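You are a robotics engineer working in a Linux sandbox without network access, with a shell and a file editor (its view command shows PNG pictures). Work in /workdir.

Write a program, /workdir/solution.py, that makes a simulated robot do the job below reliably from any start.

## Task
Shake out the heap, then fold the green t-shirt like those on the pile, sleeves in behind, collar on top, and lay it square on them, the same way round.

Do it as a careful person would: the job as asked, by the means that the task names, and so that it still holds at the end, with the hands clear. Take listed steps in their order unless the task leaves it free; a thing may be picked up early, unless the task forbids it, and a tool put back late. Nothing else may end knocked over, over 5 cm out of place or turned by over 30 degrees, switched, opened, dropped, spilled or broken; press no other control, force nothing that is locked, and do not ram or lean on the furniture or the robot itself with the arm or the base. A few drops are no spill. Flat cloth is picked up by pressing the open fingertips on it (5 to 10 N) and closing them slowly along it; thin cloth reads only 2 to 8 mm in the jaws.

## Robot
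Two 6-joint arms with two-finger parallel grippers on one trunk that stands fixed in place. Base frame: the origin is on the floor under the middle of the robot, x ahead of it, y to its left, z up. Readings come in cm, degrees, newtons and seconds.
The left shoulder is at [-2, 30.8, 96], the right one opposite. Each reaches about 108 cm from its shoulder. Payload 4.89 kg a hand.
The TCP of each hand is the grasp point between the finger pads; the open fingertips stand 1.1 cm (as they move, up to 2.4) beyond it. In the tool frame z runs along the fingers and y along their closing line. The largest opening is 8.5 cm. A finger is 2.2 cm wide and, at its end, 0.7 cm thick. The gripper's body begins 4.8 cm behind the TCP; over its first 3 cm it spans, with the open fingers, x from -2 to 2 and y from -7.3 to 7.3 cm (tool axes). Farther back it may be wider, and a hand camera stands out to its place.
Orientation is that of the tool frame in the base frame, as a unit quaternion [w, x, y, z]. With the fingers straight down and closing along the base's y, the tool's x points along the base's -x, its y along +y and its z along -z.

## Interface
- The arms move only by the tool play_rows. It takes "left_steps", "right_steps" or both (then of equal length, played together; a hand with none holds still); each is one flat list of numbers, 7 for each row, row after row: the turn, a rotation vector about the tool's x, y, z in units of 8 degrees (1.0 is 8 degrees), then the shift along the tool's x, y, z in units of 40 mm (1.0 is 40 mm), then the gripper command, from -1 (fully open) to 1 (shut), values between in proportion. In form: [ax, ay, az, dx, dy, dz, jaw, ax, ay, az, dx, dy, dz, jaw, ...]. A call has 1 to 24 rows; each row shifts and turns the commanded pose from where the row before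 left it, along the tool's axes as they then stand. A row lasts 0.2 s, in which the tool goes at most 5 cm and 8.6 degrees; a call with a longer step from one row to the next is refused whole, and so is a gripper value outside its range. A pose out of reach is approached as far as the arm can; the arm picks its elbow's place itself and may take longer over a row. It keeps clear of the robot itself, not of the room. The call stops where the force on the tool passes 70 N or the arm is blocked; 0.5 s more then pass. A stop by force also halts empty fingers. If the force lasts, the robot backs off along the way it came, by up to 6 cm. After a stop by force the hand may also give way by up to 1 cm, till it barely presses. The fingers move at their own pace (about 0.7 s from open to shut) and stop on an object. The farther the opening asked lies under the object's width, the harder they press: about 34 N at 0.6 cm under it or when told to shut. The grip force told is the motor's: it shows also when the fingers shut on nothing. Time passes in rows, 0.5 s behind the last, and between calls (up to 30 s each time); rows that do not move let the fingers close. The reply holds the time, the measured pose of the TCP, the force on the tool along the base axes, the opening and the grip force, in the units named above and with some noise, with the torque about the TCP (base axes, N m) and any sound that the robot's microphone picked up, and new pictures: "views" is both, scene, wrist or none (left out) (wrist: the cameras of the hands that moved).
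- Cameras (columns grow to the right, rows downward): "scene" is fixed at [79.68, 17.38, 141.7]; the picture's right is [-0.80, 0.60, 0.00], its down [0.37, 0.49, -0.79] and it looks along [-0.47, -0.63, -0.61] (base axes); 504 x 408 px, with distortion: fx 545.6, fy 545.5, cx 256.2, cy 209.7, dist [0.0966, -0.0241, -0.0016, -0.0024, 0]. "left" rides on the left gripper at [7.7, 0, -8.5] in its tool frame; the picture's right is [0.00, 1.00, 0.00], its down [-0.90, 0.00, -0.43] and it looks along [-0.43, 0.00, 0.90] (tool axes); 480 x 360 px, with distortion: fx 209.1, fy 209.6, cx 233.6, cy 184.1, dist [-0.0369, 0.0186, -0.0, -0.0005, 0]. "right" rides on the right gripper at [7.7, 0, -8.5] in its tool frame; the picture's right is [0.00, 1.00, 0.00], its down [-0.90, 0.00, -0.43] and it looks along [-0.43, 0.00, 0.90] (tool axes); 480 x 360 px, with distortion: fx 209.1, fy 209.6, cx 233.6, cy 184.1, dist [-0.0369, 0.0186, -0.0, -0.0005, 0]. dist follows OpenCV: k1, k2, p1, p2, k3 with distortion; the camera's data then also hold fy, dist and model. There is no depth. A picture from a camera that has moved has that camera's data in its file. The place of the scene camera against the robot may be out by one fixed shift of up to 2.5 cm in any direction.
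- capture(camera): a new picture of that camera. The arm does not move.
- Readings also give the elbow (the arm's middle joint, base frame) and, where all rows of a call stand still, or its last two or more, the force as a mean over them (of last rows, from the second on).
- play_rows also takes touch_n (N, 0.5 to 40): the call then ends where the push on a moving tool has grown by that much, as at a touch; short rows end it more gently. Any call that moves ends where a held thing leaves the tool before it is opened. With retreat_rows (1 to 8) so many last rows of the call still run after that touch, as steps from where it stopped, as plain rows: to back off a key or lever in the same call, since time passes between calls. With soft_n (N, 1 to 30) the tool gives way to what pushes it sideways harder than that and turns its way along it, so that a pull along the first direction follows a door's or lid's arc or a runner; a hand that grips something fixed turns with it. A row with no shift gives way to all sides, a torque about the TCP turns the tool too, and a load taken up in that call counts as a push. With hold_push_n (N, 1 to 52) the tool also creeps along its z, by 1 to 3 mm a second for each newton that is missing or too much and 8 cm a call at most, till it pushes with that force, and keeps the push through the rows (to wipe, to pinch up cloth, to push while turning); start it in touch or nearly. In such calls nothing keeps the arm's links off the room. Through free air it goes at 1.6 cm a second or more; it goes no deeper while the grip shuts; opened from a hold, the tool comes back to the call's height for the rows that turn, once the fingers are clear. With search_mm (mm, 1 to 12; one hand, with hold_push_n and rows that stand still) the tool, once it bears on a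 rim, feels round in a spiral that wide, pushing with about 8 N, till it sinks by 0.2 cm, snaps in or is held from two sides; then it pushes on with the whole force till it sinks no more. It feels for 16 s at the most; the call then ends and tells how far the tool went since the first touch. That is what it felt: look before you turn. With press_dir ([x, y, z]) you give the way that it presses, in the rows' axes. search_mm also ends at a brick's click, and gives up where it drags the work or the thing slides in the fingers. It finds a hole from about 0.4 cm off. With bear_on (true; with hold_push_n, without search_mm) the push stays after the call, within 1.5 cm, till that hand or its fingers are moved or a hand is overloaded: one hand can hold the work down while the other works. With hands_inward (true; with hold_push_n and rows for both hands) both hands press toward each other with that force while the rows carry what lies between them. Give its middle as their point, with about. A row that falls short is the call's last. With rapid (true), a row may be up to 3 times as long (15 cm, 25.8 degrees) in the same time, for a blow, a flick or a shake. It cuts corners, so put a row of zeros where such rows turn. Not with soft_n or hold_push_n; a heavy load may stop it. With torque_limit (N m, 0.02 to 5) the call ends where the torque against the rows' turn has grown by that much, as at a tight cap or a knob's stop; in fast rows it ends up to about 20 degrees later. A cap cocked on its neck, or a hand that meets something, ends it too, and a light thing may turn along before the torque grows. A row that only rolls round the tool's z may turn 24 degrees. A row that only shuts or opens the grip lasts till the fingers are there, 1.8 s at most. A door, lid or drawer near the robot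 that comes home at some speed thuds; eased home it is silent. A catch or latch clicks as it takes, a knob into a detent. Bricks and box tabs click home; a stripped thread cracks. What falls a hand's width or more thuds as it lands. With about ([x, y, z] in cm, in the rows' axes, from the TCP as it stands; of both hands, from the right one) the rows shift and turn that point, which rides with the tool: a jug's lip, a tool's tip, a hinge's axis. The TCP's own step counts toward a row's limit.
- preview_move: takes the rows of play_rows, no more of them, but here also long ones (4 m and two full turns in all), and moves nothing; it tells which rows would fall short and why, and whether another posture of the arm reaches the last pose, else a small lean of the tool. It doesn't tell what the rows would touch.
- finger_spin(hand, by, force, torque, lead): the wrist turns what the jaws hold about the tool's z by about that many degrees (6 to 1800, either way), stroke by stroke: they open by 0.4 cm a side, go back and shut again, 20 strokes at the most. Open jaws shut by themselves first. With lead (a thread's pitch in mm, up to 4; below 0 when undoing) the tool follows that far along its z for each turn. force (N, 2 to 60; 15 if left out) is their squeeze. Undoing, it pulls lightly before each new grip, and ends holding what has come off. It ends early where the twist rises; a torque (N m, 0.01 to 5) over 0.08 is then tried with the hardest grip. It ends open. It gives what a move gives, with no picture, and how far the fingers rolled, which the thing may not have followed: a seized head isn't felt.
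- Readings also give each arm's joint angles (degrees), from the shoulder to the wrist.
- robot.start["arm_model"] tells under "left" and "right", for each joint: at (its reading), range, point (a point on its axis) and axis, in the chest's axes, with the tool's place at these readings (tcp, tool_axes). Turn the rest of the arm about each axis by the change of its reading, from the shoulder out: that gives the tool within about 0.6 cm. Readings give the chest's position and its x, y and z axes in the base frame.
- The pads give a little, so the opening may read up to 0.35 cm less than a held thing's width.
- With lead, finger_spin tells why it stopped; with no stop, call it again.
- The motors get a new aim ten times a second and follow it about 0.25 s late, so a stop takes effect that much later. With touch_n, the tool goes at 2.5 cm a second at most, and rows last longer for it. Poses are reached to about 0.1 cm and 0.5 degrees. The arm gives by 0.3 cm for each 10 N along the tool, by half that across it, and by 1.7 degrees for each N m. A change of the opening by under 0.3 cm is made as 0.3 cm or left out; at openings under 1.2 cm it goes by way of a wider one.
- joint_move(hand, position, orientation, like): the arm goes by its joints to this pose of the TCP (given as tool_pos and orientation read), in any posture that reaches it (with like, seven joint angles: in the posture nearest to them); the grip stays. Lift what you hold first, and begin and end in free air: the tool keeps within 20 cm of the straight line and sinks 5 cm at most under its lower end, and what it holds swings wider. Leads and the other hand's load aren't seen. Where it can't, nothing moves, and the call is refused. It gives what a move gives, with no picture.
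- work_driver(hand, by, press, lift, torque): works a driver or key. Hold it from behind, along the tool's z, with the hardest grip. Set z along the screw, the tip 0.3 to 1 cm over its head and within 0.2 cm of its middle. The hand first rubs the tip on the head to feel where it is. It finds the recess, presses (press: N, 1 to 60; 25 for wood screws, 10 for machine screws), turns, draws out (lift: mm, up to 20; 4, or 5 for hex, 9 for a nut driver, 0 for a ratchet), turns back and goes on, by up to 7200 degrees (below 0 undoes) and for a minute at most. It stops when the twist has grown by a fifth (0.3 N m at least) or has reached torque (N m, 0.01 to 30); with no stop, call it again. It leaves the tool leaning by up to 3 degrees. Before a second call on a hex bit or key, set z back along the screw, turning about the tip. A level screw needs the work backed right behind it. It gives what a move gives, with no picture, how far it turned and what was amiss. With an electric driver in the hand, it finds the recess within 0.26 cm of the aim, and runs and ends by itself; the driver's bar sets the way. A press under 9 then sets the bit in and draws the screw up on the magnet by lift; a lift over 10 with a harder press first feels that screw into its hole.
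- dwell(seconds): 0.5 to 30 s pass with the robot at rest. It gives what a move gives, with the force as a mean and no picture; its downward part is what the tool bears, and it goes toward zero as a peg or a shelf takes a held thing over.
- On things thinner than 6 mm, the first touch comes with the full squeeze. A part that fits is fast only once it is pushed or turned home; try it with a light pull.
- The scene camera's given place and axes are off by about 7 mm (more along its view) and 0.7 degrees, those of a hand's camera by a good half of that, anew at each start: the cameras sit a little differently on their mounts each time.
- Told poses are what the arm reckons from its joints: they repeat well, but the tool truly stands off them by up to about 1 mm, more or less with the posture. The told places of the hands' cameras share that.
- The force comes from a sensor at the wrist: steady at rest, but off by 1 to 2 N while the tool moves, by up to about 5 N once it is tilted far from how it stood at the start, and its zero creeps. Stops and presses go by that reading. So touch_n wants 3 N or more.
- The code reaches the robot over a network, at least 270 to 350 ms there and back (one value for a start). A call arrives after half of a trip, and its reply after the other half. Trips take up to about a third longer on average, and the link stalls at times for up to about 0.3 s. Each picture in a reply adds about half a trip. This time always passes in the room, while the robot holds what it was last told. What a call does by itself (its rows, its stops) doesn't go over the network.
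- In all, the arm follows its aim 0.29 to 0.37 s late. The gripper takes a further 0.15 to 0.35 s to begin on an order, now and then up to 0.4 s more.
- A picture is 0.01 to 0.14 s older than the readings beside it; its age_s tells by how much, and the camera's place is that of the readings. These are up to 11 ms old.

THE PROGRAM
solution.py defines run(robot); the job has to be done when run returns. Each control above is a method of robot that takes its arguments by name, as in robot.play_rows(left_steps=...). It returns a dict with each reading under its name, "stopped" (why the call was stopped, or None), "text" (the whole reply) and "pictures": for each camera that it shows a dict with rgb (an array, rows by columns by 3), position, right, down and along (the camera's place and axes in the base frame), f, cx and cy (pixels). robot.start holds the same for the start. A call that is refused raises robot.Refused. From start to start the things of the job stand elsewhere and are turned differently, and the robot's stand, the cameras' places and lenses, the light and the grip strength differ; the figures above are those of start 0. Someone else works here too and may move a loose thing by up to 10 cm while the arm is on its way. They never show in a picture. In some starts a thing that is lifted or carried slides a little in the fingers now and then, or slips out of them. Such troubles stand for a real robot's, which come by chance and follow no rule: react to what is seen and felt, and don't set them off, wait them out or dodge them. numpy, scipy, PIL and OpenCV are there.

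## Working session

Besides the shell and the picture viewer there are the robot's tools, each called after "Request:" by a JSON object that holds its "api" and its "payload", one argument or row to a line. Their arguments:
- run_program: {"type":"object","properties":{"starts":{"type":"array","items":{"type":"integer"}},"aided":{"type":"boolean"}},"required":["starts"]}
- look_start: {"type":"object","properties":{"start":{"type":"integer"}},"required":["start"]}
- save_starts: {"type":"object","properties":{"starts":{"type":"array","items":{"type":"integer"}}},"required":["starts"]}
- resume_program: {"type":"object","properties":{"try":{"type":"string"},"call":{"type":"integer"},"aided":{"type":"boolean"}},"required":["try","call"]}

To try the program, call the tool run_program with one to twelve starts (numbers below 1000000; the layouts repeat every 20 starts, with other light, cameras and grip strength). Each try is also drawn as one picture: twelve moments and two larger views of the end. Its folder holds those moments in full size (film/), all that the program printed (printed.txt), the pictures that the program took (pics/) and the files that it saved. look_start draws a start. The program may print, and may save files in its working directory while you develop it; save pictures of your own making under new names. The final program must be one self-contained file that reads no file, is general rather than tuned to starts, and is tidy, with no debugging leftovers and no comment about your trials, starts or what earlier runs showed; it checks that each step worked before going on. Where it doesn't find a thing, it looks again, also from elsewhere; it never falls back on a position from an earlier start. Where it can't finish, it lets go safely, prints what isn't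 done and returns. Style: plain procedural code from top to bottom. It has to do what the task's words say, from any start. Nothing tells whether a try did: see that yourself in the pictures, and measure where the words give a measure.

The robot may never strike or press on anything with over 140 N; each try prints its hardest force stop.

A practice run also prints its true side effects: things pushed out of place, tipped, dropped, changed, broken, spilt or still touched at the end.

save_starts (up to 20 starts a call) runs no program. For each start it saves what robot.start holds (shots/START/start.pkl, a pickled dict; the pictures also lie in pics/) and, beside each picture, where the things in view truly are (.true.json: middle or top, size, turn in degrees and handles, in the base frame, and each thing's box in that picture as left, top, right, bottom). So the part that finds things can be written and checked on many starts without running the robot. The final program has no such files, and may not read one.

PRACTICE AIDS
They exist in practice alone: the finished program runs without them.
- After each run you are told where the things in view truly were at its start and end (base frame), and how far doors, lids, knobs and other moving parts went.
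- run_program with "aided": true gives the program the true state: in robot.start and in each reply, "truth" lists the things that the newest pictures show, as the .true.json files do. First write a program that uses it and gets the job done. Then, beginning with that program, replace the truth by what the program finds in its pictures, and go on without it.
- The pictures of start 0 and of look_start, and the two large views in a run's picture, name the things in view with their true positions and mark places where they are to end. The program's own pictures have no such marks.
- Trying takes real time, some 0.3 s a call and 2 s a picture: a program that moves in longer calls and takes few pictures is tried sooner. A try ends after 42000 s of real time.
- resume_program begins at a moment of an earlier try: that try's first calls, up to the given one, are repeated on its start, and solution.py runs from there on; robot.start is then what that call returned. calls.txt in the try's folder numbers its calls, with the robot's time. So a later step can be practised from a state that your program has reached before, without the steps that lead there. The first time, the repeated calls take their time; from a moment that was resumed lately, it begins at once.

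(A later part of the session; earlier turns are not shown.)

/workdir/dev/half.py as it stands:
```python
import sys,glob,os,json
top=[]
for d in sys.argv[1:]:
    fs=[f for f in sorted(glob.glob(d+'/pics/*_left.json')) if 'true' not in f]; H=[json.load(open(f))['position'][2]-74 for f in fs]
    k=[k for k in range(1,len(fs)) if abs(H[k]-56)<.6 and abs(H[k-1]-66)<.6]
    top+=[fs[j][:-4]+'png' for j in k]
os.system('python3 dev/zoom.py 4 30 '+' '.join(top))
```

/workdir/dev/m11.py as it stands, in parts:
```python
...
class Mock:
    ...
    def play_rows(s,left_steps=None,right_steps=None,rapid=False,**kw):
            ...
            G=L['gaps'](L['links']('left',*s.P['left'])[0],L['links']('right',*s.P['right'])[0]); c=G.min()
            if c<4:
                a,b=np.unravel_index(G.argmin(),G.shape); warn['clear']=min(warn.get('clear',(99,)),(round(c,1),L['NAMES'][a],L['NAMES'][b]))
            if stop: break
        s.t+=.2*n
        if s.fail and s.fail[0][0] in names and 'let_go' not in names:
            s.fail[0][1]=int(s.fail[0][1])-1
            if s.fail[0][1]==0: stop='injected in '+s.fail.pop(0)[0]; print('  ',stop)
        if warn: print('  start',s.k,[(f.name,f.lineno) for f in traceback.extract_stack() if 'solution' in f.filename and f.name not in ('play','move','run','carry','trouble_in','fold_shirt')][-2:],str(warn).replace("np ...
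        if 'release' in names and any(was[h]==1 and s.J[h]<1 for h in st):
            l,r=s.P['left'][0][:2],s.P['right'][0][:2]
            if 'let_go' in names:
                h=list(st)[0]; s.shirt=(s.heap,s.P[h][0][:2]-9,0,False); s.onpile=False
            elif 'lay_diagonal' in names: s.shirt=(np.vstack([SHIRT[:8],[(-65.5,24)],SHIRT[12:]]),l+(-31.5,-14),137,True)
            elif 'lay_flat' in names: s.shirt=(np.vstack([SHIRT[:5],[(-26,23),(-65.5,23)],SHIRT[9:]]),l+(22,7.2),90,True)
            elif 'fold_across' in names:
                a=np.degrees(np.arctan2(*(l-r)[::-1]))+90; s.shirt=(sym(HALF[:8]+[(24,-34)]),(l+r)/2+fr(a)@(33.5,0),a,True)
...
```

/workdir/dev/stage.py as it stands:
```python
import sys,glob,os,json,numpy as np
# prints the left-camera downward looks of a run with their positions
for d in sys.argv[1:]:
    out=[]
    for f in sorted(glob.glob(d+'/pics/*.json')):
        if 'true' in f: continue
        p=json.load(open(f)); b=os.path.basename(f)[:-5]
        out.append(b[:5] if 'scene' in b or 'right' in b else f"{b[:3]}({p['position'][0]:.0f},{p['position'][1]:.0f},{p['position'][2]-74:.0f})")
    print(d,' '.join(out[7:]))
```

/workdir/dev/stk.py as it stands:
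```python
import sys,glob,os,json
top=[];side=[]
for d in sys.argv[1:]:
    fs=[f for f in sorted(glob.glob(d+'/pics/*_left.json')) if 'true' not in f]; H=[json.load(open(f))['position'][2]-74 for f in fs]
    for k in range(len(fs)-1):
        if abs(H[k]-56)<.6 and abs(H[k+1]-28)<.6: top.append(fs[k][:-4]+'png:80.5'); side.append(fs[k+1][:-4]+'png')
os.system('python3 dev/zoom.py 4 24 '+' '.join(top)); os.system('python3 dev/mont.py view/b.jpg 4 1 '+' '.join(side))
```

Request:
{"api": "run_program", "payload": {
  "starts": [404,420,443,473,489,516,538,546,570,585,611,622],
  "aided": true
}}

```text
start 404: the program ran to its end; ended at 641 s after 250 calls; force stops 0; side effects: none; picture: runs/023_start404/film.png
truly, at the start (base frame, cm): green t-shirt middle [71.1, -4.3, 78.1], its own corners (two of the hem, then the upper outer ends) [[84.3, -4.0, 74.3], [69.6, -6.8, 74.2], [80.4, 6.6, 74.2], [79.8, -10.7, 74.1]], the middle of its top edge [58.0, -2.2, 74.8], 13% lying open
truly, at the end (base frame, cm): green t-shirt middle [55.2, 51.9, 80.0], its own corners (two of the hem, then the upper outer ends) [[70.5, 51.0, 79.0], [69.5, 46.2, 79.0], [58.8, 57.7, 79.8], [60.6, 45.9, 78.9]], the middle of its top edge [72.5, 50.4, 79.0], 27% lying open; folded green t-shirt middle [56.1, 52.1, 77.8], turned -93.0 degrees; folded green t-shirt middle [56.5, 52.5, 75.9], turned -94.0 degrees; shirt board middle [56.6, 52.3, 74.4], turned -93.0 degrees
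The shirt is not folded neatly on the pile: the fingers closed on nothing.

start 420: the program ran to its end; ended at 638 s after 242 calls; force stops 0; side effects: none; picture: runs/023_start420/film.png
truly, at the start (base frame, cm): green t-shirt middle [56.3, -37.7, 78.1], its own corners (two of the hem, then the upper outer ends) [[69.4, -39.4, 74.3], [54.5, -39.9, 74.2], [67.2, -28.4, 74.2], [64.0, -45.4, 74.1]], the middle of its top edge [43.7, -33.6, 74.7], 13% lying open
truly, at the end (base frame, cm): green t-shirt middle [48.2, 28.2, 80.0], its own corners (two of the hem, then the upper outer ends) [[61.8, 32.2, 78.9], [63.0, 26.6, 79.0], [51.8, 33.7, 79.8], [54.7, 25.7, 78.9]], the middle of its top edge [65.2, 31.9, 79.0], 28% lying open
The shirt is not folded neatly on the pile: the fingers closed on nothing.

start 443: the program ran to its end; ended at 640 s after 248 calls; force stops 0; side effects: none; picture: runs/023_start443/film.png
truly, at the start (base frame, cm): green t-shirt middle [56.8, 19.2, 78.1], its own corners (two of the hem, then the upper outer ends) [[68.8, 13.8, 74.3], [54.3, 17.6, 74.2], [69.8, 25.0, 74.1], [61.9, 9.7, 74.1]], the middle of its top edge [45.8, 26.8, 74.8], 13% lying open
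truly, at the end (base frame, cm): green t-shirt middle [47.2, 79.1, 80.1], its own corners (two of the hem, then the upper outer ends) [[61.6, 88.6, 79.0], [59.0, 75.2, 80.5], [51.9, 82.3, 79.3], [55.3, 76.2, 78.9]], the middle of its top edge [64.7, 83.7, 79.0], 29% lying open; folded green t-shirt middle [48.1, 79.6, 77.8], turned -76.0 degrees; folded green t-shirt middle [48.4, 80.1, 75.9], turned -78.0 degrees
The shirt is not folded neatly on the pile: the fingers closed on nothing.

start 473: the program ran to its end; ended at 804 s after 264 calls; force stops 0; side effects: none; picture: runs/023_start473/film.png
truly, at the start (base frame, cm): green t-shirt middle [78.5, -20.5, 78.1], its own corners (two of the hem, then the upper outer ends) [[91.1, -24.3, 74.3], [76.3, -22.4, 74.2], [90.8, -13.1, 74.2], [84.8, -29.3, 74.1]], the middle of its top edge [66.7, -14.4, 74.8], 13% lying open; folded green t-shirt middle [67.8, 44.6, 77.8], turned -76.0 degrees
truly, at the end (base frame, cm): green t-shirt middle [65.5, 44.4, 80.0], its own corners (two of the hem, then the upper outer ends) [[80.0, 50.5, 79.0], [80.4, 43.5, 79.0], [68.1, 49.2, 79.8], [73.3, 41.5, 78.9]], the middle of its top edge [82.7, 48.5, 79.0], 28% lying open

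start 489: the program ran to its end; ended at 903 s after 322 calls; force stops 0; side effects: crew tee is still touched; picture: runs/023_start489/film.png
truly, at the start (base frame, cm): green t-shirt middle [51.3, -4.8, 78.1], its own corners (two of the hem, then the upper outer ends) [[63.8, -8.8, 74.3], [49.1, -6.7, 74.2], [63.7, 2.4, 74.1], [57.4, -13.7, 74.1]], the middle of its top edge [39.6, 1.5, 74.8], 13% lying open
truly, at the end (base frame, cm): green t-shirt middle [71.5, 31.3, 75.2], its own corners (two of the hem, then the upper outer ends) [[73.8, -5.9, 74.2], [43.5, 15.4, 74.6], [64.4, 44.4, 76.7], [98.6, 37.6, 74.4]], the middle of its top edge [68.2, 46.7, 74.8], 54% lying open; shirt board middle [47.2, 57.6, 74.4], turned -83.0 degrees; folded green t-shirt middle [46.9, 57.7, 75.9], turned -84.0 degrees; folded green t-shirt middle [46.7, 57.3, 77.8], turned -82.0 degrees
The shirt is not folded neatly on the pile: the shirt does not show its print and collar.

start 516: the program ran to its end; ended at 902 s after 324 calls; force stops 0; side effects: crew tee is still touched; picture: runs/023_start516/film.png
truly, at the start (base frame, cm): green t-shirt middle [71.1, -1.0, 78.1], its own corners (two of the hem, then the upper outer ends) [[84.0, 1.4, 74.3], [70.0, -3.7, 74.2], [78.6, 11.1, 74.1], [80.7, -6.0, 74.1]], the middle of its top edge [57.8, -1.0, 74.8], 13% lying open
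truly, at the end (base frame, cm): green t-shirt middle [80.1, 43.2, 75.9], its own corners (two of the hem, then the upper outer ends) [[109.3, 56.5, 74.2], [96.8, 17.2, 75.3], [65.8, 37.2, 75.7], [86.5, 66.6, 74.1]], the middle of its top edge [74.8, 46.9, 76.0], 40% lying open; shirt board middle [61.8, 59.6, 74.4], turned -130.0 degrees; folded green t-shirt middle [61.5, 60.2, 75.9], turned -131.0 degrees; folded green t-shirt middle [60.7, 60.6, 77.8], turned -128.0 degrees
The shirt is not folded neatly on the pile: the shirt does not show its print and collar.

start 538: the program ran to its end; ended at 904 s after 324 calls; force stops 0; side effects: pile board was pushed out of place; picture: runs/023_start538/film.png
truly, at the start (base frame, cm): green t-shirt middle [64.5, -12.3, 78.1], its own corners (two of the hem, then the upper outer ends) [[76.7, -17.2, 74.3], [62.1, -14.0, 74.2], [77.4, -6.1, 74.2], [70.0, -21.6, 74.1]], the middle of its top edge [53.3, -5.1, 74.8], 13% lying open
truly, at the end (base frame, cm): green t-shirt middle [55.0, -6.7, 76.4], its own corners (two of the hem, then the upper outer ends) [[57.8, -33.9, 72.7], [54.4, -4.4, 74.1], [76.1, 17.4, 76.1], [49.2, -15.0, 74.1]], the middle of its top edge [60.7, -15.1, 77.2], 26% lying open; folded green t-shirt middle [52.9, 83.3, 77.8], turned -139.0 degrees; folded green t-shirt middle [53.4, 83.3, 75.9], turned -141.0 degrees; shirt board middle [53.4, 83.1, 74.4], turned -140.0 degrees
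The shirt is not folded neatly on the pile: the shirt has not fallen open.

start 546: the program ran to its end; ended at 902 s after 329 calls; force stops 0; side effects: pile board was pushed out of place; picture: runs/023_start546/film.png
truly, at the start (base frame, cm): green t-shirt middle [61.1, 2.9, 78.1], its own corners (two of the hem, then the upper outer ends) [[74.0, 0.6, 74.3], [59.1, 0.7, 74.2], [72.3, 11.7, 74.1], [68.4, -5.1, 74.1]], the middle of its top edge [48.6, 7.5, 74.8], 13% lying open
truly, at the end (base frame, cm): green t-shirt middle [59.6, 21.7, 74.4], its own corners (two of the hem, then the upper outer ends) [[79.0, -13.9, 74.2], [36.9, -11.5, 75.6], [47.3, 40.5, 74.3], [93.8, 39.0, 74.4]], the middle of its top edge [57.6, 51.7, 74.2], 87% lying open; folded green t-shirt middle [50.8, 96.0, 77.8], turned -150.0 degrees; folded green t-shirt middle [51.3, 95.9, 75.9], turned -151.0 degrees; shirt board middle [51.2, 95.6, 74.4], turned -150.0 degrees
The shirt is not folded neatly on the pile: the shirt does not show its print and collar.

start 570: the program ran to its end; ended at 564 s after 201 calls; force stops 0; side effects: none; picture: runs/023_start570/film.png
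truly, at the start (base frame, cm): green t-shirt middle [63.0, 11.0, 78.1], its own corners (two of the hem, then the upper outer ends) [[75.5, 6.9, 74.3], [60.7, 9.1, 74.2], [75.4, 18.1, 74.1], [69.1, 2.0, 74.1]], the middle of its top edge [51.3, 17.4, 74.8], 13% lying open; folded green t-shirt middle [54.4, 64.9, 77.8], turned -108.0 degrees; folded green t-shirt middle [54.9, 65.2, 75.9], turned -109.0 degrees
truly, at the end (base frame, cm): green t-shirt middle [52.8, 63.7, 80.3], its own corners (two of the hem, then the upper outer ends) [[62.3, 58.0, 79.1], [63.1, 52.6, 80.1], [59.7, 64.7, 80.2], [57.8, 58.3, 78.9]], the middle of its top edge [69.8, 58.6, 79.0], 27% lying open; folded green t-shirt middle [55.2, 63.5, 77.8], turned -104.0 degrees; folded green t-shirt middle [55.6, 63.8, 75.9], turned -106.0 degrees; shirt board middle [55.8, 63.6, 74.4], turned -105.0 degrees

start 585: the program ran to its end; ended at 902 s after 315 calls; force stops 0; side effects: pile board was pushed out of place; crew tee is still touched; picture: runs/023_start585/film.png
truly, at the start (base frame, cm): green t-shirt middle [55.5, -36.8, 78.1], its own corners (two of the hem, then the upper outer ends) [[68.7, -36.5, 74.3], [54.0, -39.3, 74.2], [64.9, -26.0, 74.2], [64.2, -43.3, 74.1]], the middle of its top edge [42.4, -34.6, 74.8], 13% lying open
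truly, at the end (base frame, cm): green t-shirt middle [61.9, -7.2, 75.8], its own corners (two of the hem, then the upper outer ends) [[40.0, -6.3, 74.7], [40.8, -13.3, 74.2], [74.2, -6.4, 77.6], [71.2, -17.0, 75.5]], the middle of its top edge [73.8, 10.3, 74.5], 27% lying open; shirt board middle [48.6, 16.4, 74.4], turned -110.0 degrees; folded green t-shirt middle [48.1, 16.4, 77.8], turned -109.0 degrees; folded green t-shirt middle [48.5, 16.7, 75.9], turned -111.0 degrees
The shirt is not folded neatly on the pile: the shirt has not fallen open.

start 611: the program ran to its end; ended at 903 s after 317 calls; force stops 0; side effects: pile board was pushed out of place; picture: runs/023_start611/film.png
truly, at the start (base frame, cm): green t-shirt middle [60.8, 13.3, 78.1], its own corners (two of the hem, then the upper outer ends) [[73.5, 16.9, 74.3], [59.9, 10.6, 74.2], [67.2, 26.1, 74.2], [70.8, 9.3, 74.1]], the middle of its top edge [47.5, 12.2, 74.8], 13% lying open; folded green t-shirt middle [45.7, 70.2, 77.8], turned -98.0 degrees
truly, at the end (base frame, cm): green t-shirt middle [46.1, 56.2, 80.4], its own corners (two of the hem, then the upper outer ends) [[46.9, 43.4, 79.7], [42.8, 44.5, 80.1], [50.4, 51.6, 79.8], [42.6, 49.6, 78.9]], the middle of its top edge [44.5, 37.4, 79.0], 28% lying open; folded green t-shirt middle [45.3, 54.1, 77.8], turned -179.0 degrees; folded green t-shirt middle [45.6, 53.8, 75.9], turned 179.0 degrees; shirt board middle [45.5, 53.6, 74.4], turned 180.0 degrees

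start 622: the program ran to its end; ended at 678 s after 225 calls; force stops 0; side effects: none; picture: runs/023_start622/film.png
truly, at the start (base frame, cm): green t-shirt middle [74.8, -9.2, 78.1], its own corners (two of the hem, then the upper outer ends) [[88.0, -9.1, 74.3], [73.2, -11.7, 74.2], [84.3, 1.4, 74.1], [83.4, -15.8, 74.1]], the middle of its top edge [61.7, -6.8, 74.8], 13% lying open
truly, at the end (base frame, cm): green t-shirt middle [62.1, 55.3, 80.1], its own corners (two of the hem, then the upper outer ends) [[74.8, 50.9, 79.0], [76.6, 47.1, 79.0], [67.7, 60.9, 79.7], [65.8, 48.9, 78.9]], the middle of its top edge [79.1, 51.1, 79.0], 27% lying open; folded green t-shirt middle [63.5, 55.0, 77.8], turned -102.0 degrees; folded green t-shirt middle [63.8, 55.3, 75.9], turned -103.0 degrees
```

```bash
cd /workdir; ls -l --time-style=full-iso runs/023*/log.txt | cut -c24-; for d in runs/023*; do echo "== $d"; grep -E "CASE|MISHAP|CORNER|TIP|DIAG|  spread|^spread|   neck |CUT|FRONT|END" $d/log.txt | sed 's/F\[[^]]*\]//g; s/np.float64//g; s/array//g' | cut -c1-175; done > /tmp/r23.txt; wc /tmp/r23.txt; sed -n '/start404/,/start489/p' /tmp/r23.txt
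```

```text
t 16281 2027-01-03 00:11:34.659944032 +0000 runs/023_start404/log.txt
t 15447 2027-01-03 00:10:24.531941469 +0000 runs/023_start420/log.txt
t 15839 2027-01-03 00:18:42.447959667 +0000 runs/023_start443/log.txt
t 19741 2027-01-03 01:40:38.408139342 +0000 runs/023_start473/log.txt
t 22540 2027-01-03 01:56:23.912173899 +0000 runs/023_start489/log.txt
t 22378 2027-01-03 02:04:13.532191063 +0000 runs/023_start516/log.txt
t 19956 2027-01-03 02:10:11.456204145 +0000 runs/023_start538/log.txt
t 20689 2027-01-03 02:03:09.892188737 +0000 runs/023_start546/log.txt
t 13895 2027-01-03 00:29:42.479983791 +0000 runs/023_start570/log.txt
t 21675 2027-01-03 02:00:24.928208343 +0000 runs/023_start585/log.txt
t 20759 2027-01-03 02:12:23.420208968 +0000 runs/023_start611/log.txt
t 15636 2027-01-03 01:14:57.688120209 +0000 runs/023_start622/log.txt
  337  4803 26534 /tmp/r23.txt
== runs/023_start404
CASE inspect
CORNER [78.07  6.3 ] [-2.33 -0.3 ]
TIP [65.16 -3.22 97.52] [-0.54  0.78  0.42]
spread t 161.5 | l [51.97, 34.13, 131.89]  gap 0.44 g 21.7 j -10.5 | r [51.96, -35.88, 131.97]  gap 0.32 g 18.1 j -102.4
DIAG [52.89 22.41] 138.06 1 1.0 [0.79 0.61]
FRONT (([55.68, 42.26]), (92.07895140115647)) ((1.0), (0.35), np.float32(51.21577)) [-0.92  0.16]
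FRONT (([ 52.98, -16.86]), (-92.80319815656632)) ((1.0), (0.1), np.float32(52.254383)) [-0.02  0.54]
   neck [ 0.06 -0.93] turn -2.35 out [ 0.15 -0.43] [1.4  0.03] rough 0.06
MISHAP fold_shirt: forced t 345.6 | l [52.48, 69.45, 108.97]  gap 8.48 g 0.1 j -45.0 | r [48.01, -34.87, 116.1]  gap 8.53 g 0.0 j -8.8
MISHAP free_pile: the fingers closed on nothing t 375.7 | l [42.03, 25.51, 83.83]  gap 4.44 g 0.0 j 5.4 | r [48.04, -34.94, 116.18]  gap 8.53 g 0.1 j -8.9
MISHAP free_pile: the fingers closed on nothing t 407.6 | l [42.03, 25.46, 83.79]  gap 4.52 g 0.0 j 4.8 | r [48.06, -34.94, 116.16]  gap 8.53 g 0.1 j -8.8
MISHAP free_pile: the fingers closed on nothing t 439.7 | l [41.98, 25.53, 83.99]  gap 4.48 g 0.0 j 5.0 | r [48.06, -34.94, 116.15]  gap 8.53 g 0.0 j -8.8
MISHAP free_pile: the fingers closed on nothing t 471.5 | l [42.01, 25.43, 83.86]  gap 4.52 g 0.3 j 4.7 | r [48.06, -34.94, 116.16]  gap 8.53 g 0.0 j -8.8
MISHAP free_pile: the fingers closed on nothing t 506.0 | l [42.06, 25.45, 83.88]  gap 4.52 g 0.1 j 5.1 | r [48.06, -34.94, 116.16]  gap 8.53 g 0.0 j -8.8
MISHAP free_pile: the fingers closed on nothing t 540.8 | l [41.98, 25.47, 83.77]  gap 4.48 g 0.1 j 5.3 | r [48.06, -34.94, 116.16]  gap 8.53 g 0.1 j -8.8
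MISHAP free_pile: the fingers closed on nothing t 574.2 | l [42.01, 25.5, 83.97]  gap 4.52 g 0.1 j 4.8 | r [48.05, -34.94, 116.19]  gap 8.53 g 0.0 j -8.8
END t 641.0 | l [47.95, 62.04, 115.96]  gap 8.53 g 0.1 j -42.1 | r [48.06, -34.93, 116.18]  gap 8.53 g 0.0 j -8.8
== runs/023_start420
CASE inspect
CORNER [ 64.77 -28.08] [-2.43  0.32]
TIP [60.87 -3.42 96.46] [ 0.67  0.28 -0.04]
spread t 167.1 | l [52.14, 26.74, 132.02]  gap 0.52 g 26.9 j -0.6 | r [51.85, -44.43, 132.0]  gap 0.2 g 26.7 j -113.2
DIAG [53.07 15.28] 136.43 1 1.0 [1.47 0.18]
FRONT (([57.  , 34.64]), (92.07703091010774)) ((1.0), (0.35), np.float32(48.150383)) [-0.2  -0.06]
FRONT (([ 54.1 , -17.19]), (-93.75178269223434)) ((1.0), (0.325), np.float32(50.96276)) [ 0.3  -0.29]
   neck [-0.03 -0.26] turn -0.25 out [-0.49 -0.25] [1.43 0.97] rough 0.06
MISHAP fold_shirt: forced t 350.6 | l [52.65, 69.64, 108.99]  gap 8.53 g 0.0 j -44.7 | r [47.8, -59.72, 116.07]  gap 8.53 g 0.0 j -40.2
MISHAP free_pile: the fingers closed on nothing t 380.0 | l [41.97, 25.5, 84.41]  gap 4.52 g 0.2 j 4.8 | r [47.83, -59.75, 116.05]  gap 8.53 g 0.1 j -40.2
MISHAP free_pile: the fingers closed on nothing t 412.9 | l [41.9, 25.56, 84.03]  gap 4.47 g 0.0 j 4.3 | r [47.83, -59.75, 116.05]  gap 8.53 g 0.0 j -40.2
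MISHAP free_pile: the fingers closed on nothing t 446.4 | l [42.04, 25.56, 84.3]  gap 4.47 g 0.0 j 4.8 | r [47.83, -59.73, 116.05]  gap 8.53 g 0.2 j -40.2
MISHAP free_pile: the fingers closed on nothing t 479.9 | l [41.98, 25.51, 84.24]  gap 4.44 g 0.1 j 5.3 | r [47.83, -59.73, 116.05]  gap 8.53 g 0.0 j -40.2
MISHAP free_pile: the fingers closed on nothing t 512.9 | l [42.08, 25.5, 84.44]  gap 4.52 g 0.1 j 4.7 | r [47.83, -59.73, 116.05]  gap 8.53 g 0.1 j -40.2
MISHAP free_pile: the fingers closed on nothing t 546.4 | l [42.06, 25.52, 83.93]  gap 4.52 g 0.2 j 4.9 | r [47.83, -59.74, 116.05]  gap 8.53 g 0.1 j -40.2
MISHAP free_pile: the fingers closed on nothing t 580.1 | l [42.02, 25.54, 83.85]  gap 4.55 g 0.1 j 4.9 | r [47.83, -59.73, 116.05]  gap 8.53 g 0.1 j -40.2
END t 637.9 | l [47.98, 62.04, 116.09]  gap 8.53 g 0.1 j -42.3 | r [47.83, -59.74, 116.04]  gap 8.53 g 0.1 j -40.2
== runs/023_start443
CASE inspect
CORNER [67.14 25.46] [-2.66  0.46]
TIP [64.35 18.81 96.99] [0.85 0.11 0.09]
spread t 151.9 | l [51.85, 58.72, 132.11]  gap 0.53 g 23.7 j -38.7 | r [51.76, -11.88, 132.0]  gap 0.25 g 34.0 j -71.8
DIAG [51.3  48.41] 134.21 1 1.0 [ 0.2  -0.39]
FRONT (([57.14, 66.5 ]), (91.41419789115622)) ((1.0), (0.45), np.float32(51.77457)) [-0.86 -0.6 ]
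FRONT (([55.92,  0.95]), (-88.74958149998595)) ((1.0), (0.3), np.float32(52.802773)) [-0.48  0.55]
   neck [0.37 0.17] turn -0.88 out [-0.78 -0.53] [1.75 1.5 ] rough 4.12
MISHAP fold_shirt: forced t 339.1 | l [44.57, 87.97, 109.02]  gap 8.53 g 0.0 j -63.0 | r [48.2, -35.0, 115.87]  gap 8.53 g 0.0 j -9.3
MISHAP free_pile: the fingers closed on nothing t 370.9 | l [33.98, 44.0, 83.85]  gap 4.53 g 0.1 j -29.7 | r [48.21, -35.01, 115.87]  gap 8.53 g 0.1 j -9.3
MISHAP free_pile: the fingers closed on nothing t 404.8 | l [34.06, 43.97, 83.7]  gap 4.47 g 0.0 j -29.6 | r [48.21, -35.02, 115.86]  gap 8.53 g 0.1 j -9.3
MISHAP free_pile: the fingers closed on nothing t 436.8 | l [34.02, 43.95, 83.96]  gap 4.47 g 0.0 j -29.7 | r [48.21, -35.02, 115.87]  gap 8.53 g 0.0 j -9.3
MISHAP free_pile: the fingers closed on nothing t 468.7 | l [34.06, 44.02, 83.76]  gap 4.53 g 0.1 j -29.4 | r [48.21, -35.02, 115.87]  gap 8.53 g 0.1 j -9.3
MISHAP free_pile: the fingers closed on nothing t 500.5 | l [34.0, 44.02, 83.92]  gap 4.53 g 0.0 j -30.0 | r [48.21, -35.02, 115.87]  gap 8.53 g 0.0 j -9.3
MISHAP free_pile: the fingers closed on nothing t 532.6 | l [34.07, 43.97, 83.75]  gap 4.45 g 0.0 j -29.3 | r [48.21, -35.02, 115.87]  gap 8.53 g 0.1 j -9.3
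MISHAP free_pile: the fingers closed on nothing t 564.7 | l [34.06, 44.02, 83.97]  gap 4.53 g 0.0 j -29.8 | r [48.21, -35.02, 115.87]  gap 8.53 g 0.2 j -9.3
END t 639.9 | l [47.94, 62.0, 115.97]  gap 8.53 g 0.1 j -42.1 | r [48.21, -35.03, 115.86]  gap 8.53 g 0.2 j -9.3
== runs/023_start473
CASE ('over', 'left')
CORNER [ 88.45 -12.15] [-2.35  0.95]
TIP [64.53 -2.51 96.89] [-0.17  0.29  0.49]
spread t 160.2 | l [51.95, 26.16, 131.94]  gap 0.47 g 30.7 j 0.2 | r [51.94, -44.15, 131.85]  gap 0.23 g 27.3 j -113.3
DIAG [58.61 14.52] 138.76 1 1.0 [0.61 0.32]
FRONT (([60.99, 35.23]), (92.69704182697643)) ((1.0), (0.325), np.float32(55.59241)) [-0.31  0.13]
FRONT (([ 56.19, -16.8 ]), (-91.62042649258228)) ((0.975), (0.2), np.float32(52.23035)) [0.39 0.2 ]
MISHAP fold_shirt: forced slip t 332.2 | l [44.57, 49.19, 135.91]  gap 0.0 g 22.5 j -121.8 | r [48.47, 21.56, 133.23]  gap 0.65 g 14.1 j -54.2
CORNER [73.56 11.84] [12.56 11.54]
TIP [68.43  4.25 98.39] [0.33 0.55 0.39]
spread t 436.4 | l [52.02, 25.69, 132.02]  gap 0.31 g 30.4 j 0.6 | r [51.92, -43.47, 131.89]  gap 0.21 g 30.5 j -112.2
DIAG [77.13 22.94] 121.13 1 0.8 [0.63 0.54]
FRONT (([61.06, 36.11]), (92.22374840975147)) ((0.9), (0.35), np.float32(45.369965)) [-0.24  0.71]
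MISHAP fold_shirt: the shirt does not lie open t 488.9 | l [61.47, 13.19, 131.45]  gap 8.53 g 0.1 j 15.0 | r [41.55, -29.72, 88.14]  gap 2.99 g 0.1 j -92.3
  spread [60.23 35.06] 90.29 0.71 True [97.3  19.94]
CORNER [91.71 15.19] [-0.39 -0.41]
TIP [62.13 -2.26 90.89] [0.13 0.44 0.39]
spread t 564.7 | l [52.07, 29.3, 131.9]  gap 0.39 g 8.0 j -4.2 | r [52.15, -47.01, 132.09]  gap 0.23 g 30.0 j -116.6
DIAG [57.28 12.35] 139.34 1 1.0 [0.48 0.45]
FRONT (([60.8 , 35.29]), (92.71215727117055)) ((0.975), (0.25), np.float32(49.884342)) [-0.2   0.29]
FRONT (([ 55.94, -16.86]), (-94.24459853611206)) ((1.0), (0.325), np.float32(50.53699)) [0.34 0.24]
   neck [ 0.14 -0.1 ] turn -0.68 out [-0.05  0.11] [1.53 1.18] rough 0.12
END t 803.4 | l [47.96, 61.94, 115.8]  gap 8.53 g 0.1 j -41.9 | r [48.04, -45.2, 116.1]  gap 8.53 g 0.1 j -22.9
== runs/023_start489
```

```bash
cd /workdir; sed -n '/start489/,$p' /tmp/r23.txt | sed -E 's/\| l .*\| r .*//; s/np.float32//' | grep -v "^spread" | cut -c1-140; grep -h "^spread" /tmp/r23.txt | python3 -c "
import sys,re
print([round(float(re.findall(r'\[(.*?)\]',l)[0].split(',')[1])-float(re.findall(r'\[(.*?)\]',l)[1].split(',')[1])+2,1) for l in sys.stdin])"; grep pinched runs/023_start404/log.txt | sed -n 5,9p | cut -c1-120
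```

```text
== runs/023_start489
CASE ('over', 'right')
CORNER [61.21  3.19] [-2.49  0.79]
TIP [60.58 -6.22 97.01] [ 0.28  0.58 -0.09]
DIAG [52.32 22.93] 137.37 1 1.0 [0.42 0.23]
FRONT (([53.67, 43.29]), (93.73176238217809)) ((0.975), (0.375), (48.32161)) [-0.43 -0.41]
FRONT (([ 52.77, -17.47]), (-94.50287108522052)) ((0.95), (0.4), (49.601273)) [0.77 0.93]
MISHAP fold_shirt: forced slip t 318.6 
CORNER [71.   7.5] [11.7 21.6]
TIP [ 61.12   1.43 120.01] [-4.18  1.13 -3.19]
DIAG [ 77.63 -19.06] 232.5 -1 0.64 [ 16.33 -22.96]
MISHAP fold_shirt: the shirt has not fallen open t 436.9 
CORNER [70.3 25.5] [ 9.7 37.8]
TIP [64.38  6.42 96.01] [ -4.22  10.62 -23.59]
DIAG [52.92 22.42] 137.22 1 0.84 [-0.08 -0.08]
FRONT None ((0.95), (0.275), (52.636093)) None
FRONT None ((0.95), (0.275), (52.636093)) None
MISHAP fold_shirt: the shirt does not show its print and collar t 568.9 
  spread [53.69 43.31] 93.8 0.97 False [17.79 25.59]
CORNER [89.91 29.53] [45.01 -0.37]
TIP [71.52  0.26 90.51] [  5.52   2.96 -24.09]
DIAG [51.39 20.67] 137.92 1 1.0 [0.69 0.27]
FRONT None ((0.925), (0.3), (53.034447)) None
FRONT None ((0.925), (0.3), (53.034447)) None
MISHAP fold_shirt: the shirt does not show its print and collar t 704.3 
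  spread [53.3  43.44] 93.72 0.95 False [17.37 25.78]
CORNER [89.82 30.33] [44.62 -0.67]
TIP [71.69  1.3  90.51] [  1.79  -0.7  -23.39]
DIAG [51.4  20.57] 138.28 1 1.0 [0.5  0.17]
FRONT None ((0.95), (0.3), (52.90034)) None
FRONT None ((0.95), (0.3), (52.90034)) None
MISHAP fold_shirt: the shirt does not show its print and collar t 826.6 
CUT
== runs/023_start516
CASE ('side hold', 'left')
CORNER [76.35  9.71] [-2.25 -1.39]
TIP [62.03  6.2  97.  ] [0.13 0.4  0.5 ]
DIAG [57.04 31.21] 137.65 1 1.0 [ 0.34 -0.49]
MISHAP fold_shirt: forced slip t 161.7 
CORNER [75.38 26.44] [11.48 24.64]
TIP [ 65.59   6.26 101.5 ] [  5.09  -6.04 -67.6 ]
DIAG [ 76.   -19.21] 240.99 -1 0.85 [-0.2  -1.51]
MISHAP fold_shirt: the shirt has not fallen open t 260.7 
CORNER [79.22 29.  ] [-2.08  1.1 ]
TIP [63.02 12.55 92.  ] [-0.78 -0.15  0.4 ]
DIAG [59.48 27.59] 143.49 1 1.0 [-0.02 -0.21]
FRONT (([61.1 , 51.01]), (91.33531962098851)) ((0.975), (0.5), (57.88084)) [-0.9  -0.29]
FRONT (([ 53.2, -13.6]), (-91.31430383203312)) ((0.95), (0.05), (58.818554)) [-0.7 -1.1]
MISHAP fold_shirt: the fingers closed on nothing t 525.3 
CORNER [74.65  9.75] [16.85 14.35]
TIP [ 60.77  10.43 119.  ] [-11.13   0.03  -5.2 ]
DIAG [93.04 33.82] 114.6 1 0.51 [22.84 23.12]
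MISHAP fold_shirt: the shirt has not fallen open t 641.9 
CORNER [74.83 30.33] [12.43 30.63]
TIP [65.68 14.34 95.  ] [ -0.62  -0.46 -22.1 ]
DIAG [56.2  33.96] 130.18 1 0.85 [-0.2  -0.84]
FRONT None ((0.95), (0.275), (62.43376)) None
FRONT None ((0.95), (0.275), (62.43376)) None
MISHAP fold_shirt: the shirt does not show its print and collar t 783.9 
MISHAP return_pile: the pile is not where it was t 847.0 
CUT
== runs/023_start538
CASE ('side hold', 'right')
CORNER [74.86 -4.97] [-2.54  1.13]
TIP [58.63 -6.14 97.51] [0.93 0.06 0.41]
DIAG [53.73 17.73] 133.69 1 1.0 [1.03 0.23]
MISHAP fold_shirt: forced slip t 199.0 
CORNER [73.92 15.2 ] [27.52 28.7 ]
TIP [ 65.44   2.76 100.01] [ -1.86   9.96 -15.39]
DIAG [49.37  1.03] 161.98 -1 0.77 [-15.13 -22.27]
MISHAP fold_shirt: the shirt has not fallen open t 301.5 
CORNER [75.6  17.98] [28.3  34.08]
TIP [64.83  9.56 94.01] [ -4.67  15.56 -32.99]
DIAG [ 77.36 -19.31] 331.02 1 0.59 [ 7.96 11.69]
MISHAP fold_shirt: the shirt has not fallen open t 407.9 
CORNER [76.82 21.5 ] [22.12 33.5 ]
TIP [66.1   2.29 95.01] [  6.    -8.61 -19.69]
DIAG [ 80.57 -38.22] 250.53 -1 0.59 [ 11.97 -34.42]
MISHAP fold_shirt: the shirt has not fallen open t 515.3 
CORNER [73.5 18.1] [27.6 28.9]
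TIP [71.28  4.91 96.51] [  4.78   8.61 -30.49]
DIAG [ 53.51 -23.68] 219.92 -1 0.96 [0.31 0.02]
MISHAP fold_shirt: the shirt has not fallen open t 622.5 
CORNER [75.54 22.33] [36.64 31.43]
TIP [74.17  0.09 94.01] [  4.37  -8.41 -22.89]
DIAG [49.72 17.56] 135.5 1 1.0 [ 0.52 -0.04]
FRONT None ((0.95), (0.275), (57.359573)) None
FRONT None ((0.95), (0.275), (57.359573)) None
MISHAP fold_shirt: the shirt does not show its print and collar t 761.1 
  spread [56.22 37.79] 94.89 0.93 False [20.66 19.39]
CORNER [92.31 25.47] [43.61 -1.53]
TIP [62.02 -2.64 98.01] [ -5.38  -0.24 -17.39]
DIAG [47.55  8.21] 153.24 1 0.65 [-21.45  14.21]
MISHAP fold_shirt: the shirt has not fallen open t 851.2 
CUT
== runs/023_start546
CASE ('cross hang', 'right')
CORNER [69.42 11.75] [-2.88  0.05]
TIP [59.28  3.91 98.01] [0.38 0.11 0.41]
DIAG [52.6  33.06] 135.5 1 1.0 [0.3  0.06]
FRONT (([57.17, 50.78]), (90.34757683479916)) ((1.0), (0.375), (51.637016)) [-0.93 -0.12]
MISHAP fold_shirt: forced slip t 229.9 
CORNER [73.99 24.09] [15.59  8.39]
TIP [ 60.36  -0.51 117.51] [ -3.44 -10.51  -1.99]
TIP [ 60.37  -0.66 117.51] [ -3.43 -10.56  -1.89]
TIP [ 60.36  -0.61 117.51] [ -3.44 -10.61  -1.99]
MISHAP fold_shirt: the cloth is not in the fingers t 364.1 
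CORNER [73.18 25.3 ] [13.18  6.4 ]
TIP [ 64.77   5.69 116.01] [-2.23 -8.61 -3.89]
DIAG [64.53 42.57] 114.98 1 0.66 [ 0.63 32.47]
MISHAP fold_shirt: the shirt has not fallen open t 457.5 
CORNER [73.58 27.71] [21.28 19.11]
TIP [63.68 15.75 97.01] [ -0.62   1.65 -21.59]
DIAG [52.37 35.52] 132.93 1 1.0 [ 0.07 -0.48]
FRONT None ((0.925), (0.275), (55.044693)) None
FRONT None ((0.925), (0.275), (55.044693)) None
MISHAP fold_shirt: the shirt does not show its print and collar t 605.9 
  spread [56.25 51.17] 90.74 0.92 False [19.45 35.39]
CORNER [90.58 36.62] [43.18 -4.78]
TIP [70.93  7.   93.51] [  4.93  -6.1  -22.09]
DIAG [50.63 32.38] 136.34 1 1.0 [0.13 0.28]
FRONT None ((0.95), (0.275), (54.995846)) None
FRONT None ((0.95), (0.275), (54.995846)) None
MISHAP fold_shirt: the shirt does not show its print and collar t 732.8 
  spread [56.   51.73] 95.11 0.95 False [20.51 33.2 ]
CORNER [92.89 39.57] [46.19 -0.83]
TIP [72.35  8.34 93.01] [  4.45   1.64 -22.39]
DIAG [50.3  30.74] 137.72 1 1.0 [0.2  0.24]
FRONT None ((0.95), (0.275), (54.913177)) None
FRONT None ((0.95), (0.275), (54.913177)) None
MISHAP fold_shirt: the shirt does not show its print and collar t 863.7 
CUT
== runs/023_start570
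CASE ('high', 'left')
CORNER [72.59 18.32] [-2.81  0.22]
MISHAP fold_shirt: forced slip t 107.3 
CORNER [65.1  26.78] [-7.4   9.38]
TIP [ 55.99  10.34 116.49] [ -6.91 -12.86  -2.81]
TIP [ 55.79  10.36 116.49] [ -7.21 -12.84  -2.91]
TIP [ 55.8   10.45 116.49] [ -7.1  -12.85  -2.81]
MISHAP fold_shirt: the cloth is not in the fingers t 218.6 
CORNER [72.45 24.09] [0.15 9.39]
TIP [ 56.5   17.15 102.49] [-0.7  -1.55 -0.01]
DIAG [52.58 39.06] 136.32 1 0.93 [1.38 0.66]
FRONT (([57.16, 56.8 ]), (92.24071397065154)) ((0.95), (0.4), (55.696606)) [-0.74  0.4 ]
FRONT (([51.82, -8.07]), (-92.85730337222779)) ((0.975), (0.3), (58.059097)) [-0.38 -1.37]
   neck [ 0.09 -0.98] turn -1.69 out [-0.63 -1.01] [ 0.07 -0.5 ] rough 2.56
END t 563.9 
== runs/023_start585
CASE ('over', 'left', 'right')
CORNER [ 62.43 -26.57] [-2.47 -0.57]
TIP [58.63 -0.55 96.96] [ 0.53 -0.65  0.66]
DIAG [53.09 13.99] 137.39 1 1.0 [ 0.79 -0.41]
FRONT (([56.53, 33.73]), (90.21408851195076)) ((1.0), (0.4), (46.300007)) [-0.47 -0.47]
FRONT (([ 52.54, -18.63]), (-95.94586167898358)) ((1.0), (0.2), (48.513176)) [-0.06 -0.83]
MISHAP fold_shirt: forced slip t 297.1 
CORNER [73.    5.75] [26.9   9.15]
TIP [65.86  4.66 97.46] [-3.54 -1.74 -0.94]
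DIAG [ 81.7  -10.45] -0.53 1 0.55 [  1.5  -32.75]
MISHAP fold_shirt: the shirt has not fallen open t 446.3 
CORNER [75.12 18.94] [23.92 30.54]
TIP [64.    0.5  94.96] [  1.2   -2.7  -71.34]
DIAG [55.45 -9.27] 185.81 1 0.58 [-19.35  29.23]
MISHAP fold_shirt: the shirt has not fallen open t 555.2 
CORNER [77.91 17.89] [11.51 10.29]
TIP [64.13  6.35 99.46] [ 1.93 -1.85 -1.64]
DIAG [79.81 20.5 ] 105.68 1 0.62 [-0.69  2.7 ]
MISHAP fold_shirt: the shirt has not fallen open t 659.4 
CORNER [78.65 17.83] [29.55 31.73]
TIP [59.73  4.57 98.96] [ -2.57  -1.83 -62.64]
DIAG [ 79.31 -17.76] 332.72 1 0.76 [-3.49 18.24]
MISHAP fold_shirt: the shirt has not fallen open t 760.7 
CUT
== runs/023_start611
CASE find_fold_line
CORNER [65.64 24.85] [-1.56 -1.25]
TIP [63.73 15.66 95.99] [ 0.63  0.56 -0.31]
DIAG [52.55 41.68] 137.49 1 1.0 [0.95 0.28]
FRONT (([54.81, 62.18]), (91.54450821276231)) ((1.0), (0.45), (48.412144)) [-0.19 -0.12]
FRONT (([55.01, -2.69]), (-90.8224184065413)) ((1.0), (0.25), (47.40831)) [0.01 0.01]
MISHAP fold_shirt: forced t 241.6 
  spread [42.03 -0.47] 250.44 0.66 True [12.29 26.33]
CORNER [76.79 26.87] [46.29 14.17]
TIP [ 58.96  25.31 108.99] [ -3.54  11.91 -37.91]
DIAG [63.94 53.59] 121.25 1 0.65 [-0.66 36.39]
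MISHAP fold_shirt: the shirt has not fallen open t 322.0 
CORNER [73.   28.82] [-0.1  -1.28]
TIP [65.68 22.67 92.99] [ 1.08  0.77 -1.11]
DIAG [ 79.1  -10.73] 250.67 -1 0.62 [ 10.   -37.93]
MISHAP fold_shirt: the shirt has not fallen open t 420.6 
CORNER [68.75 27.55] [ 0.95 12.35]
TIP [60.87 22.87 89.99] [ -2.33   0.47 -81.01]
TIP [60.67 22.3  89.99] [ -2.53  -0.1  -81.01]
MISHAP fold_shirt: the cloth is not in the fingers t 532.7 
CORNER [70.   25.57] [16.3  11.77]
TIP [61.31 22.14 91.99] [ -0.99   0.04 -79.61]
DIAG [59.32 -5.31] 228.63 -1 0.89 [1.12 0.19]
MISHAP fold_shirt: the shirt has not fallen open t 639.4 
CORNER [76.18 30.16] [-1.12 -1.24]
TIP [68.64 13.49 91.99] [-0.06  1.29 -1.11]
DIAG [52.69 41.01] 137.28 1 1.0 [0.49 0.21]
FRONT (([55.14, 61.56]), (91.03952401508116)) ((1.0), (0.425), (47.37125)) [-0.16 -0.24]
FRONT (([54.71, -2.52]), (-93.09509585955716)) ((1.0), (0.0), (47.821045)) [0.21 0.18]
CUT
== runs/023_start622
CASE ('cross hang', 'left')
CORNER [82.09  0.78] [-2.21 -0.62]
TIP [61.64  1.2  95.98] [ 0.44  0.3  -0.22]
DIAG [52.92 28.05] 135.5 1 1.0 [1.02 0.15]
FRONT (([56.75, 47.52]), (91.92106280537837)) ((1.0), (0.35), (49.909367)) [-0.05 -0.38]
MISHAP fold_shirt: forced slip t 221.3 
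CORNER [74.78 24.5 ] [18.38 30.7 ]
TIP [ 61.95   0.18 117.48] [  2.25  -7.42 -22.82]
DIAG [62.76 36.87] 134.35 1 0.7 [ 0.06 31.67]
MISHAP fold_shirt: the shirt has not fallen open t 323.7 
CORNER [77.79 32.04] [ 0.79 -1.46]
TIP [64.16 -1.45 91.98] [-0.04 -0.05 -0.02]
DIAG [51.16 26.05] 137.62 1 1.0 [1.06 0.25]
FRONT (([56.28, 47.52]), (92.8142552484868)) ((1.0), (0.375), (45.331406)) [-0.42 -0.38]
FRONT (([ 52.72, -16.88]), (-94.83393689100993)) ((1.0), (0.05), (48.144356)) [0.12 0.02]
   neck [-0.55 -0.33] turn 0.29 out [-0.55 -0.08] [0.79 0.59] rough 0.12
END t 678.3 
[72.0, 73.2, 72.6, 72.3, 71.2, 78.3, 72.8, 49.2, 73.4, 79.5, 79.7, 72.5, 68.0, 77.2, 50.2, 74.5, 72.3, 69.4, 75.8, 74.5, 73.6, 76.7, 71.6, 71.8, 53.6, 72.7, 76.6, 77.3, 67.2, 72.5, 72.0, 74.3, 69.4, 70.3, 73.7, 60.3, 76.6, 79.2, 77.4, 78.1, 73.7, 52.0, 77.7]
pinched t 366.9 | l [42.09, 25.78, 83.68] F[0.1, 0.1, 0.2] gap 0.0 g 18.0 j 4.4 | r [48.04, -34.95, 116.18] F[0.6, -0.2,
pinched t 373.9 | l [42.02, 25.51, 83.82] F[0.1, -0.3, 0.2] gap 0.0 g 17.5 j 5.4 | r [48.04, -34.95, 116.18] F[0.0, 0.2,
pinched t 398.8 | l [42.07, 25.61, 83.69] F[0.4, -0.3, 0.1] gap 0.0 g 17.8 j 4.8 | r [48.06, -34.94, 116.16] F[-0.4, 0.0
pinched t 405.9 | l [42.03, 25.46, 83.78] F[0.2, 0.0, 0.4] gap 0.0 g 17.8 j 4.8 | r [48.06, -34.94, 116.16] F[-0.3, 0.0,
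pinched t 431.1 | l [42.22, 25.47, 83.82] F[0.0, -0.1, 0.6] gap 0.0 g 17.3 j 4.9 | r [48.05, -34.94, 116.16] F[0.2, 0.5,
```

```bash
cd /workdir; python3 dev/stk.py runs/023*; cp view/a.jpg view/c.jpg; python3 dev/v11.py runs/023* | cut -c1-50; python3 dev/half.py runs/023*; python3 dev/stage.py runs/023_start{489,516,538,585}
```

```text
023_start404    L 33.3 33.4 ridge 0.094 pinch [('0
023_start420    L 33.8 33.8 ridge 0.063 pinch [('0
023_start443    L 35.3 35.1 ridge 0.090 pinch [('0
023_start473    L 34.2 33.6 ridge 0.072 pinch [('0
023_start473    L 33.9 33.7 ridge 0.059 pinch [('0
023_start489    L 34.2 34.4 ridge 0.122 pinch [('0
023_start516    L 34.3 33.6 ridge 0.072 pinch [('0
023_start570    L 33.6 33.7 ridge 0.042 pinch [('0
023_start585    L 34.0 34.6 ridge 0.083 pinch [('0
023_start611    L 34.3 34.0 ridge 0.085 pinch [('0
023_start611    L 33.7 33.4 ridge 0.145 pinch [('0
023_start622    L 32.8 33.3 ridge 0.090 pinch [('0
runs/023_start489 017(46,56,54) 029(51,74,54) 039(48,41,54) 048(52,67,54) 050(47,-0,64) 053(62,3,40) 067_r 069_r 071_r 085(54,11,58) 099(54,17,66) 108_s 117(54,-3,56) 119(51,69,54) 127(52,40,54) 139_s 151(51,5,64) 153(52,41,54) 160(52,67,54) 163(49,4,64) 165(70,9,40) 174_r 176_r 178_r 188(54,11,58) 189_s 198(52,10,64) 200(51,69,54) 202(50,5,64) 204(71,26,40) 213_r 215_r 217_r 227(54,11,58) 239(54,17,66) 241(59,22,58) 242_s 248(55,16,64) 250(51,69,54) 252(54,14,64) 254(80,31,40) 263_r 265_r 267_r 277(54,11,58) 291(54,17,66) 293(59,22,58) 295_s 301(55,16,64) 303(51,69,54) 305(54,13,64) 307(80,32,40) 316_r 318_r 320_r 330(54,11,58) 342(53,17,66) 344(59,22,58) 345_s 355(45,92,54) 363(46,56,54) 365(46,40,68) 367(42,53,44)
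runs/023_start516 019(64,60,54) 030(70,52,54) 039(55,77,54) 042(55,8,64) 044(72,11,40) 055_r 057_r 060_r 071(59,21,58) 082_s 095(56,17,64) 097(55,78,54) 100(54,12,64) 102(76,26,40) 111_r 113_r 116_r 126(59,21,58) 127_s 136(56,17,64) 139(55,78,54) 141(56,15,64) 143(77,29,40) 152_r 155_r 157_r 167(59,21,58) 180(57,26,66) 188_s 197(55,2,56) 199(55,78,54) 206(55,43,54) 226_s 237(55,11,64) 239(55,43,54) 245(55,77,54) 248(54,9,64) 250(71,11,40) 258_r 260_r 262_r 272(59,21,58) 273_s 281(56,17,64) 283(55,78,54) 286(55,13,64) 288(74,30,40) 296_r 298_r 300_r 310(59,21,58) 322(57,26,66) 324(65,32,58) 325_s 335(63,53,54) 337(58,43,68) 339(67,43,44) 346(63,56,54) 348(57,44,68) 350(67,44,44) 351_s 354(68,44,54) 356(57,44,68) 358(67,44,44) 364(66,62,54) 366(58,50,68) 368(72,49,44)
runs/023_start538 018(50,46,54) 030(54,29,54) 039(66,44,54) 048(52,62,54) 050(49,2,64) 053(68,-1,40) 063_r 066_r 068_r 080(54,6,58) 093_s 105(51,7,64) 107(52,63,54) 110(48,1,64) 112(73,16,40) 121_r 123_r 126_r 136(54,5,58) 137_s 147(52,7,64) 150(52,63,54) 152(49,3,64) 154(75,19,40) 163_r 165_r 167_r 180(54,6,58) 181_s 191(52,7,64) 193(52,63,54) 195(50,5,64) 197(75,22,40) 206_r 208_r 210_r 222(54,6,58) 223_s 233(52,7,64) 235(52,63,54) 237(49,3,63) 239(75,19,40) 248_r 250_r 252_r 264(54,6,58) 265_s 274(52,7,64) 277(52,63,54) 279(49,2,64) 281(76,22,40) 289_r 291_r 294_r 303(54,6,58) 315(53,14,66) 317(61,17,58) 318_s 324(54,13,64) 326(52,63,54) 328(53,11,64) 330(81,28,40) 339_r 341_r 343_r 355(54,6,58) 356_s 370(54,83,54)
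runs/023_start585 018(50,24,54) 031(69,41,54) 040(52,59,54) 043(39,-10,64) 045(55,-18,40) 056_r 059_r 061_r 072(54,3,58) 087(53,11,66) 099_s 109(54,-3,56) 111(53,60,54) 118(52,38,54) 130_s 139(48,2,64) 150(51,3,64) 152(52,39,54) 159(52,59,54) 161(47,-2,64) 163(71,7,40) 172_r 174_r 176_r 187(54,3,58) 188_s 198(52,5,64) 200(52,60,54) 202(49,3,64) 204(74,19,40) 215_r 217_r 219_r 229(54,3,58) 230_s 240(52,5,64) 242(52,60,54) 244(52,4,64) 246(75,19,40) 255_r 257_r 259_r 269(54,3,58) 270_s 279(52,5,64) 282(52,60,54) 284(50,3,64) 286(75,19,40) 294_r 296_r 298_r 308(54,3,58) 309_s 323(63,35,54) 329(48,17,54) 331(49,11,68) 333(53,7,44) 339(53,4,54) 341(48,11,68) 343(53,7,44) 348(53,4,54) 350(49,11,68) 352(53,7,44) 357(53,4,54) 359(48,11,68) 362(53,7,44)
```

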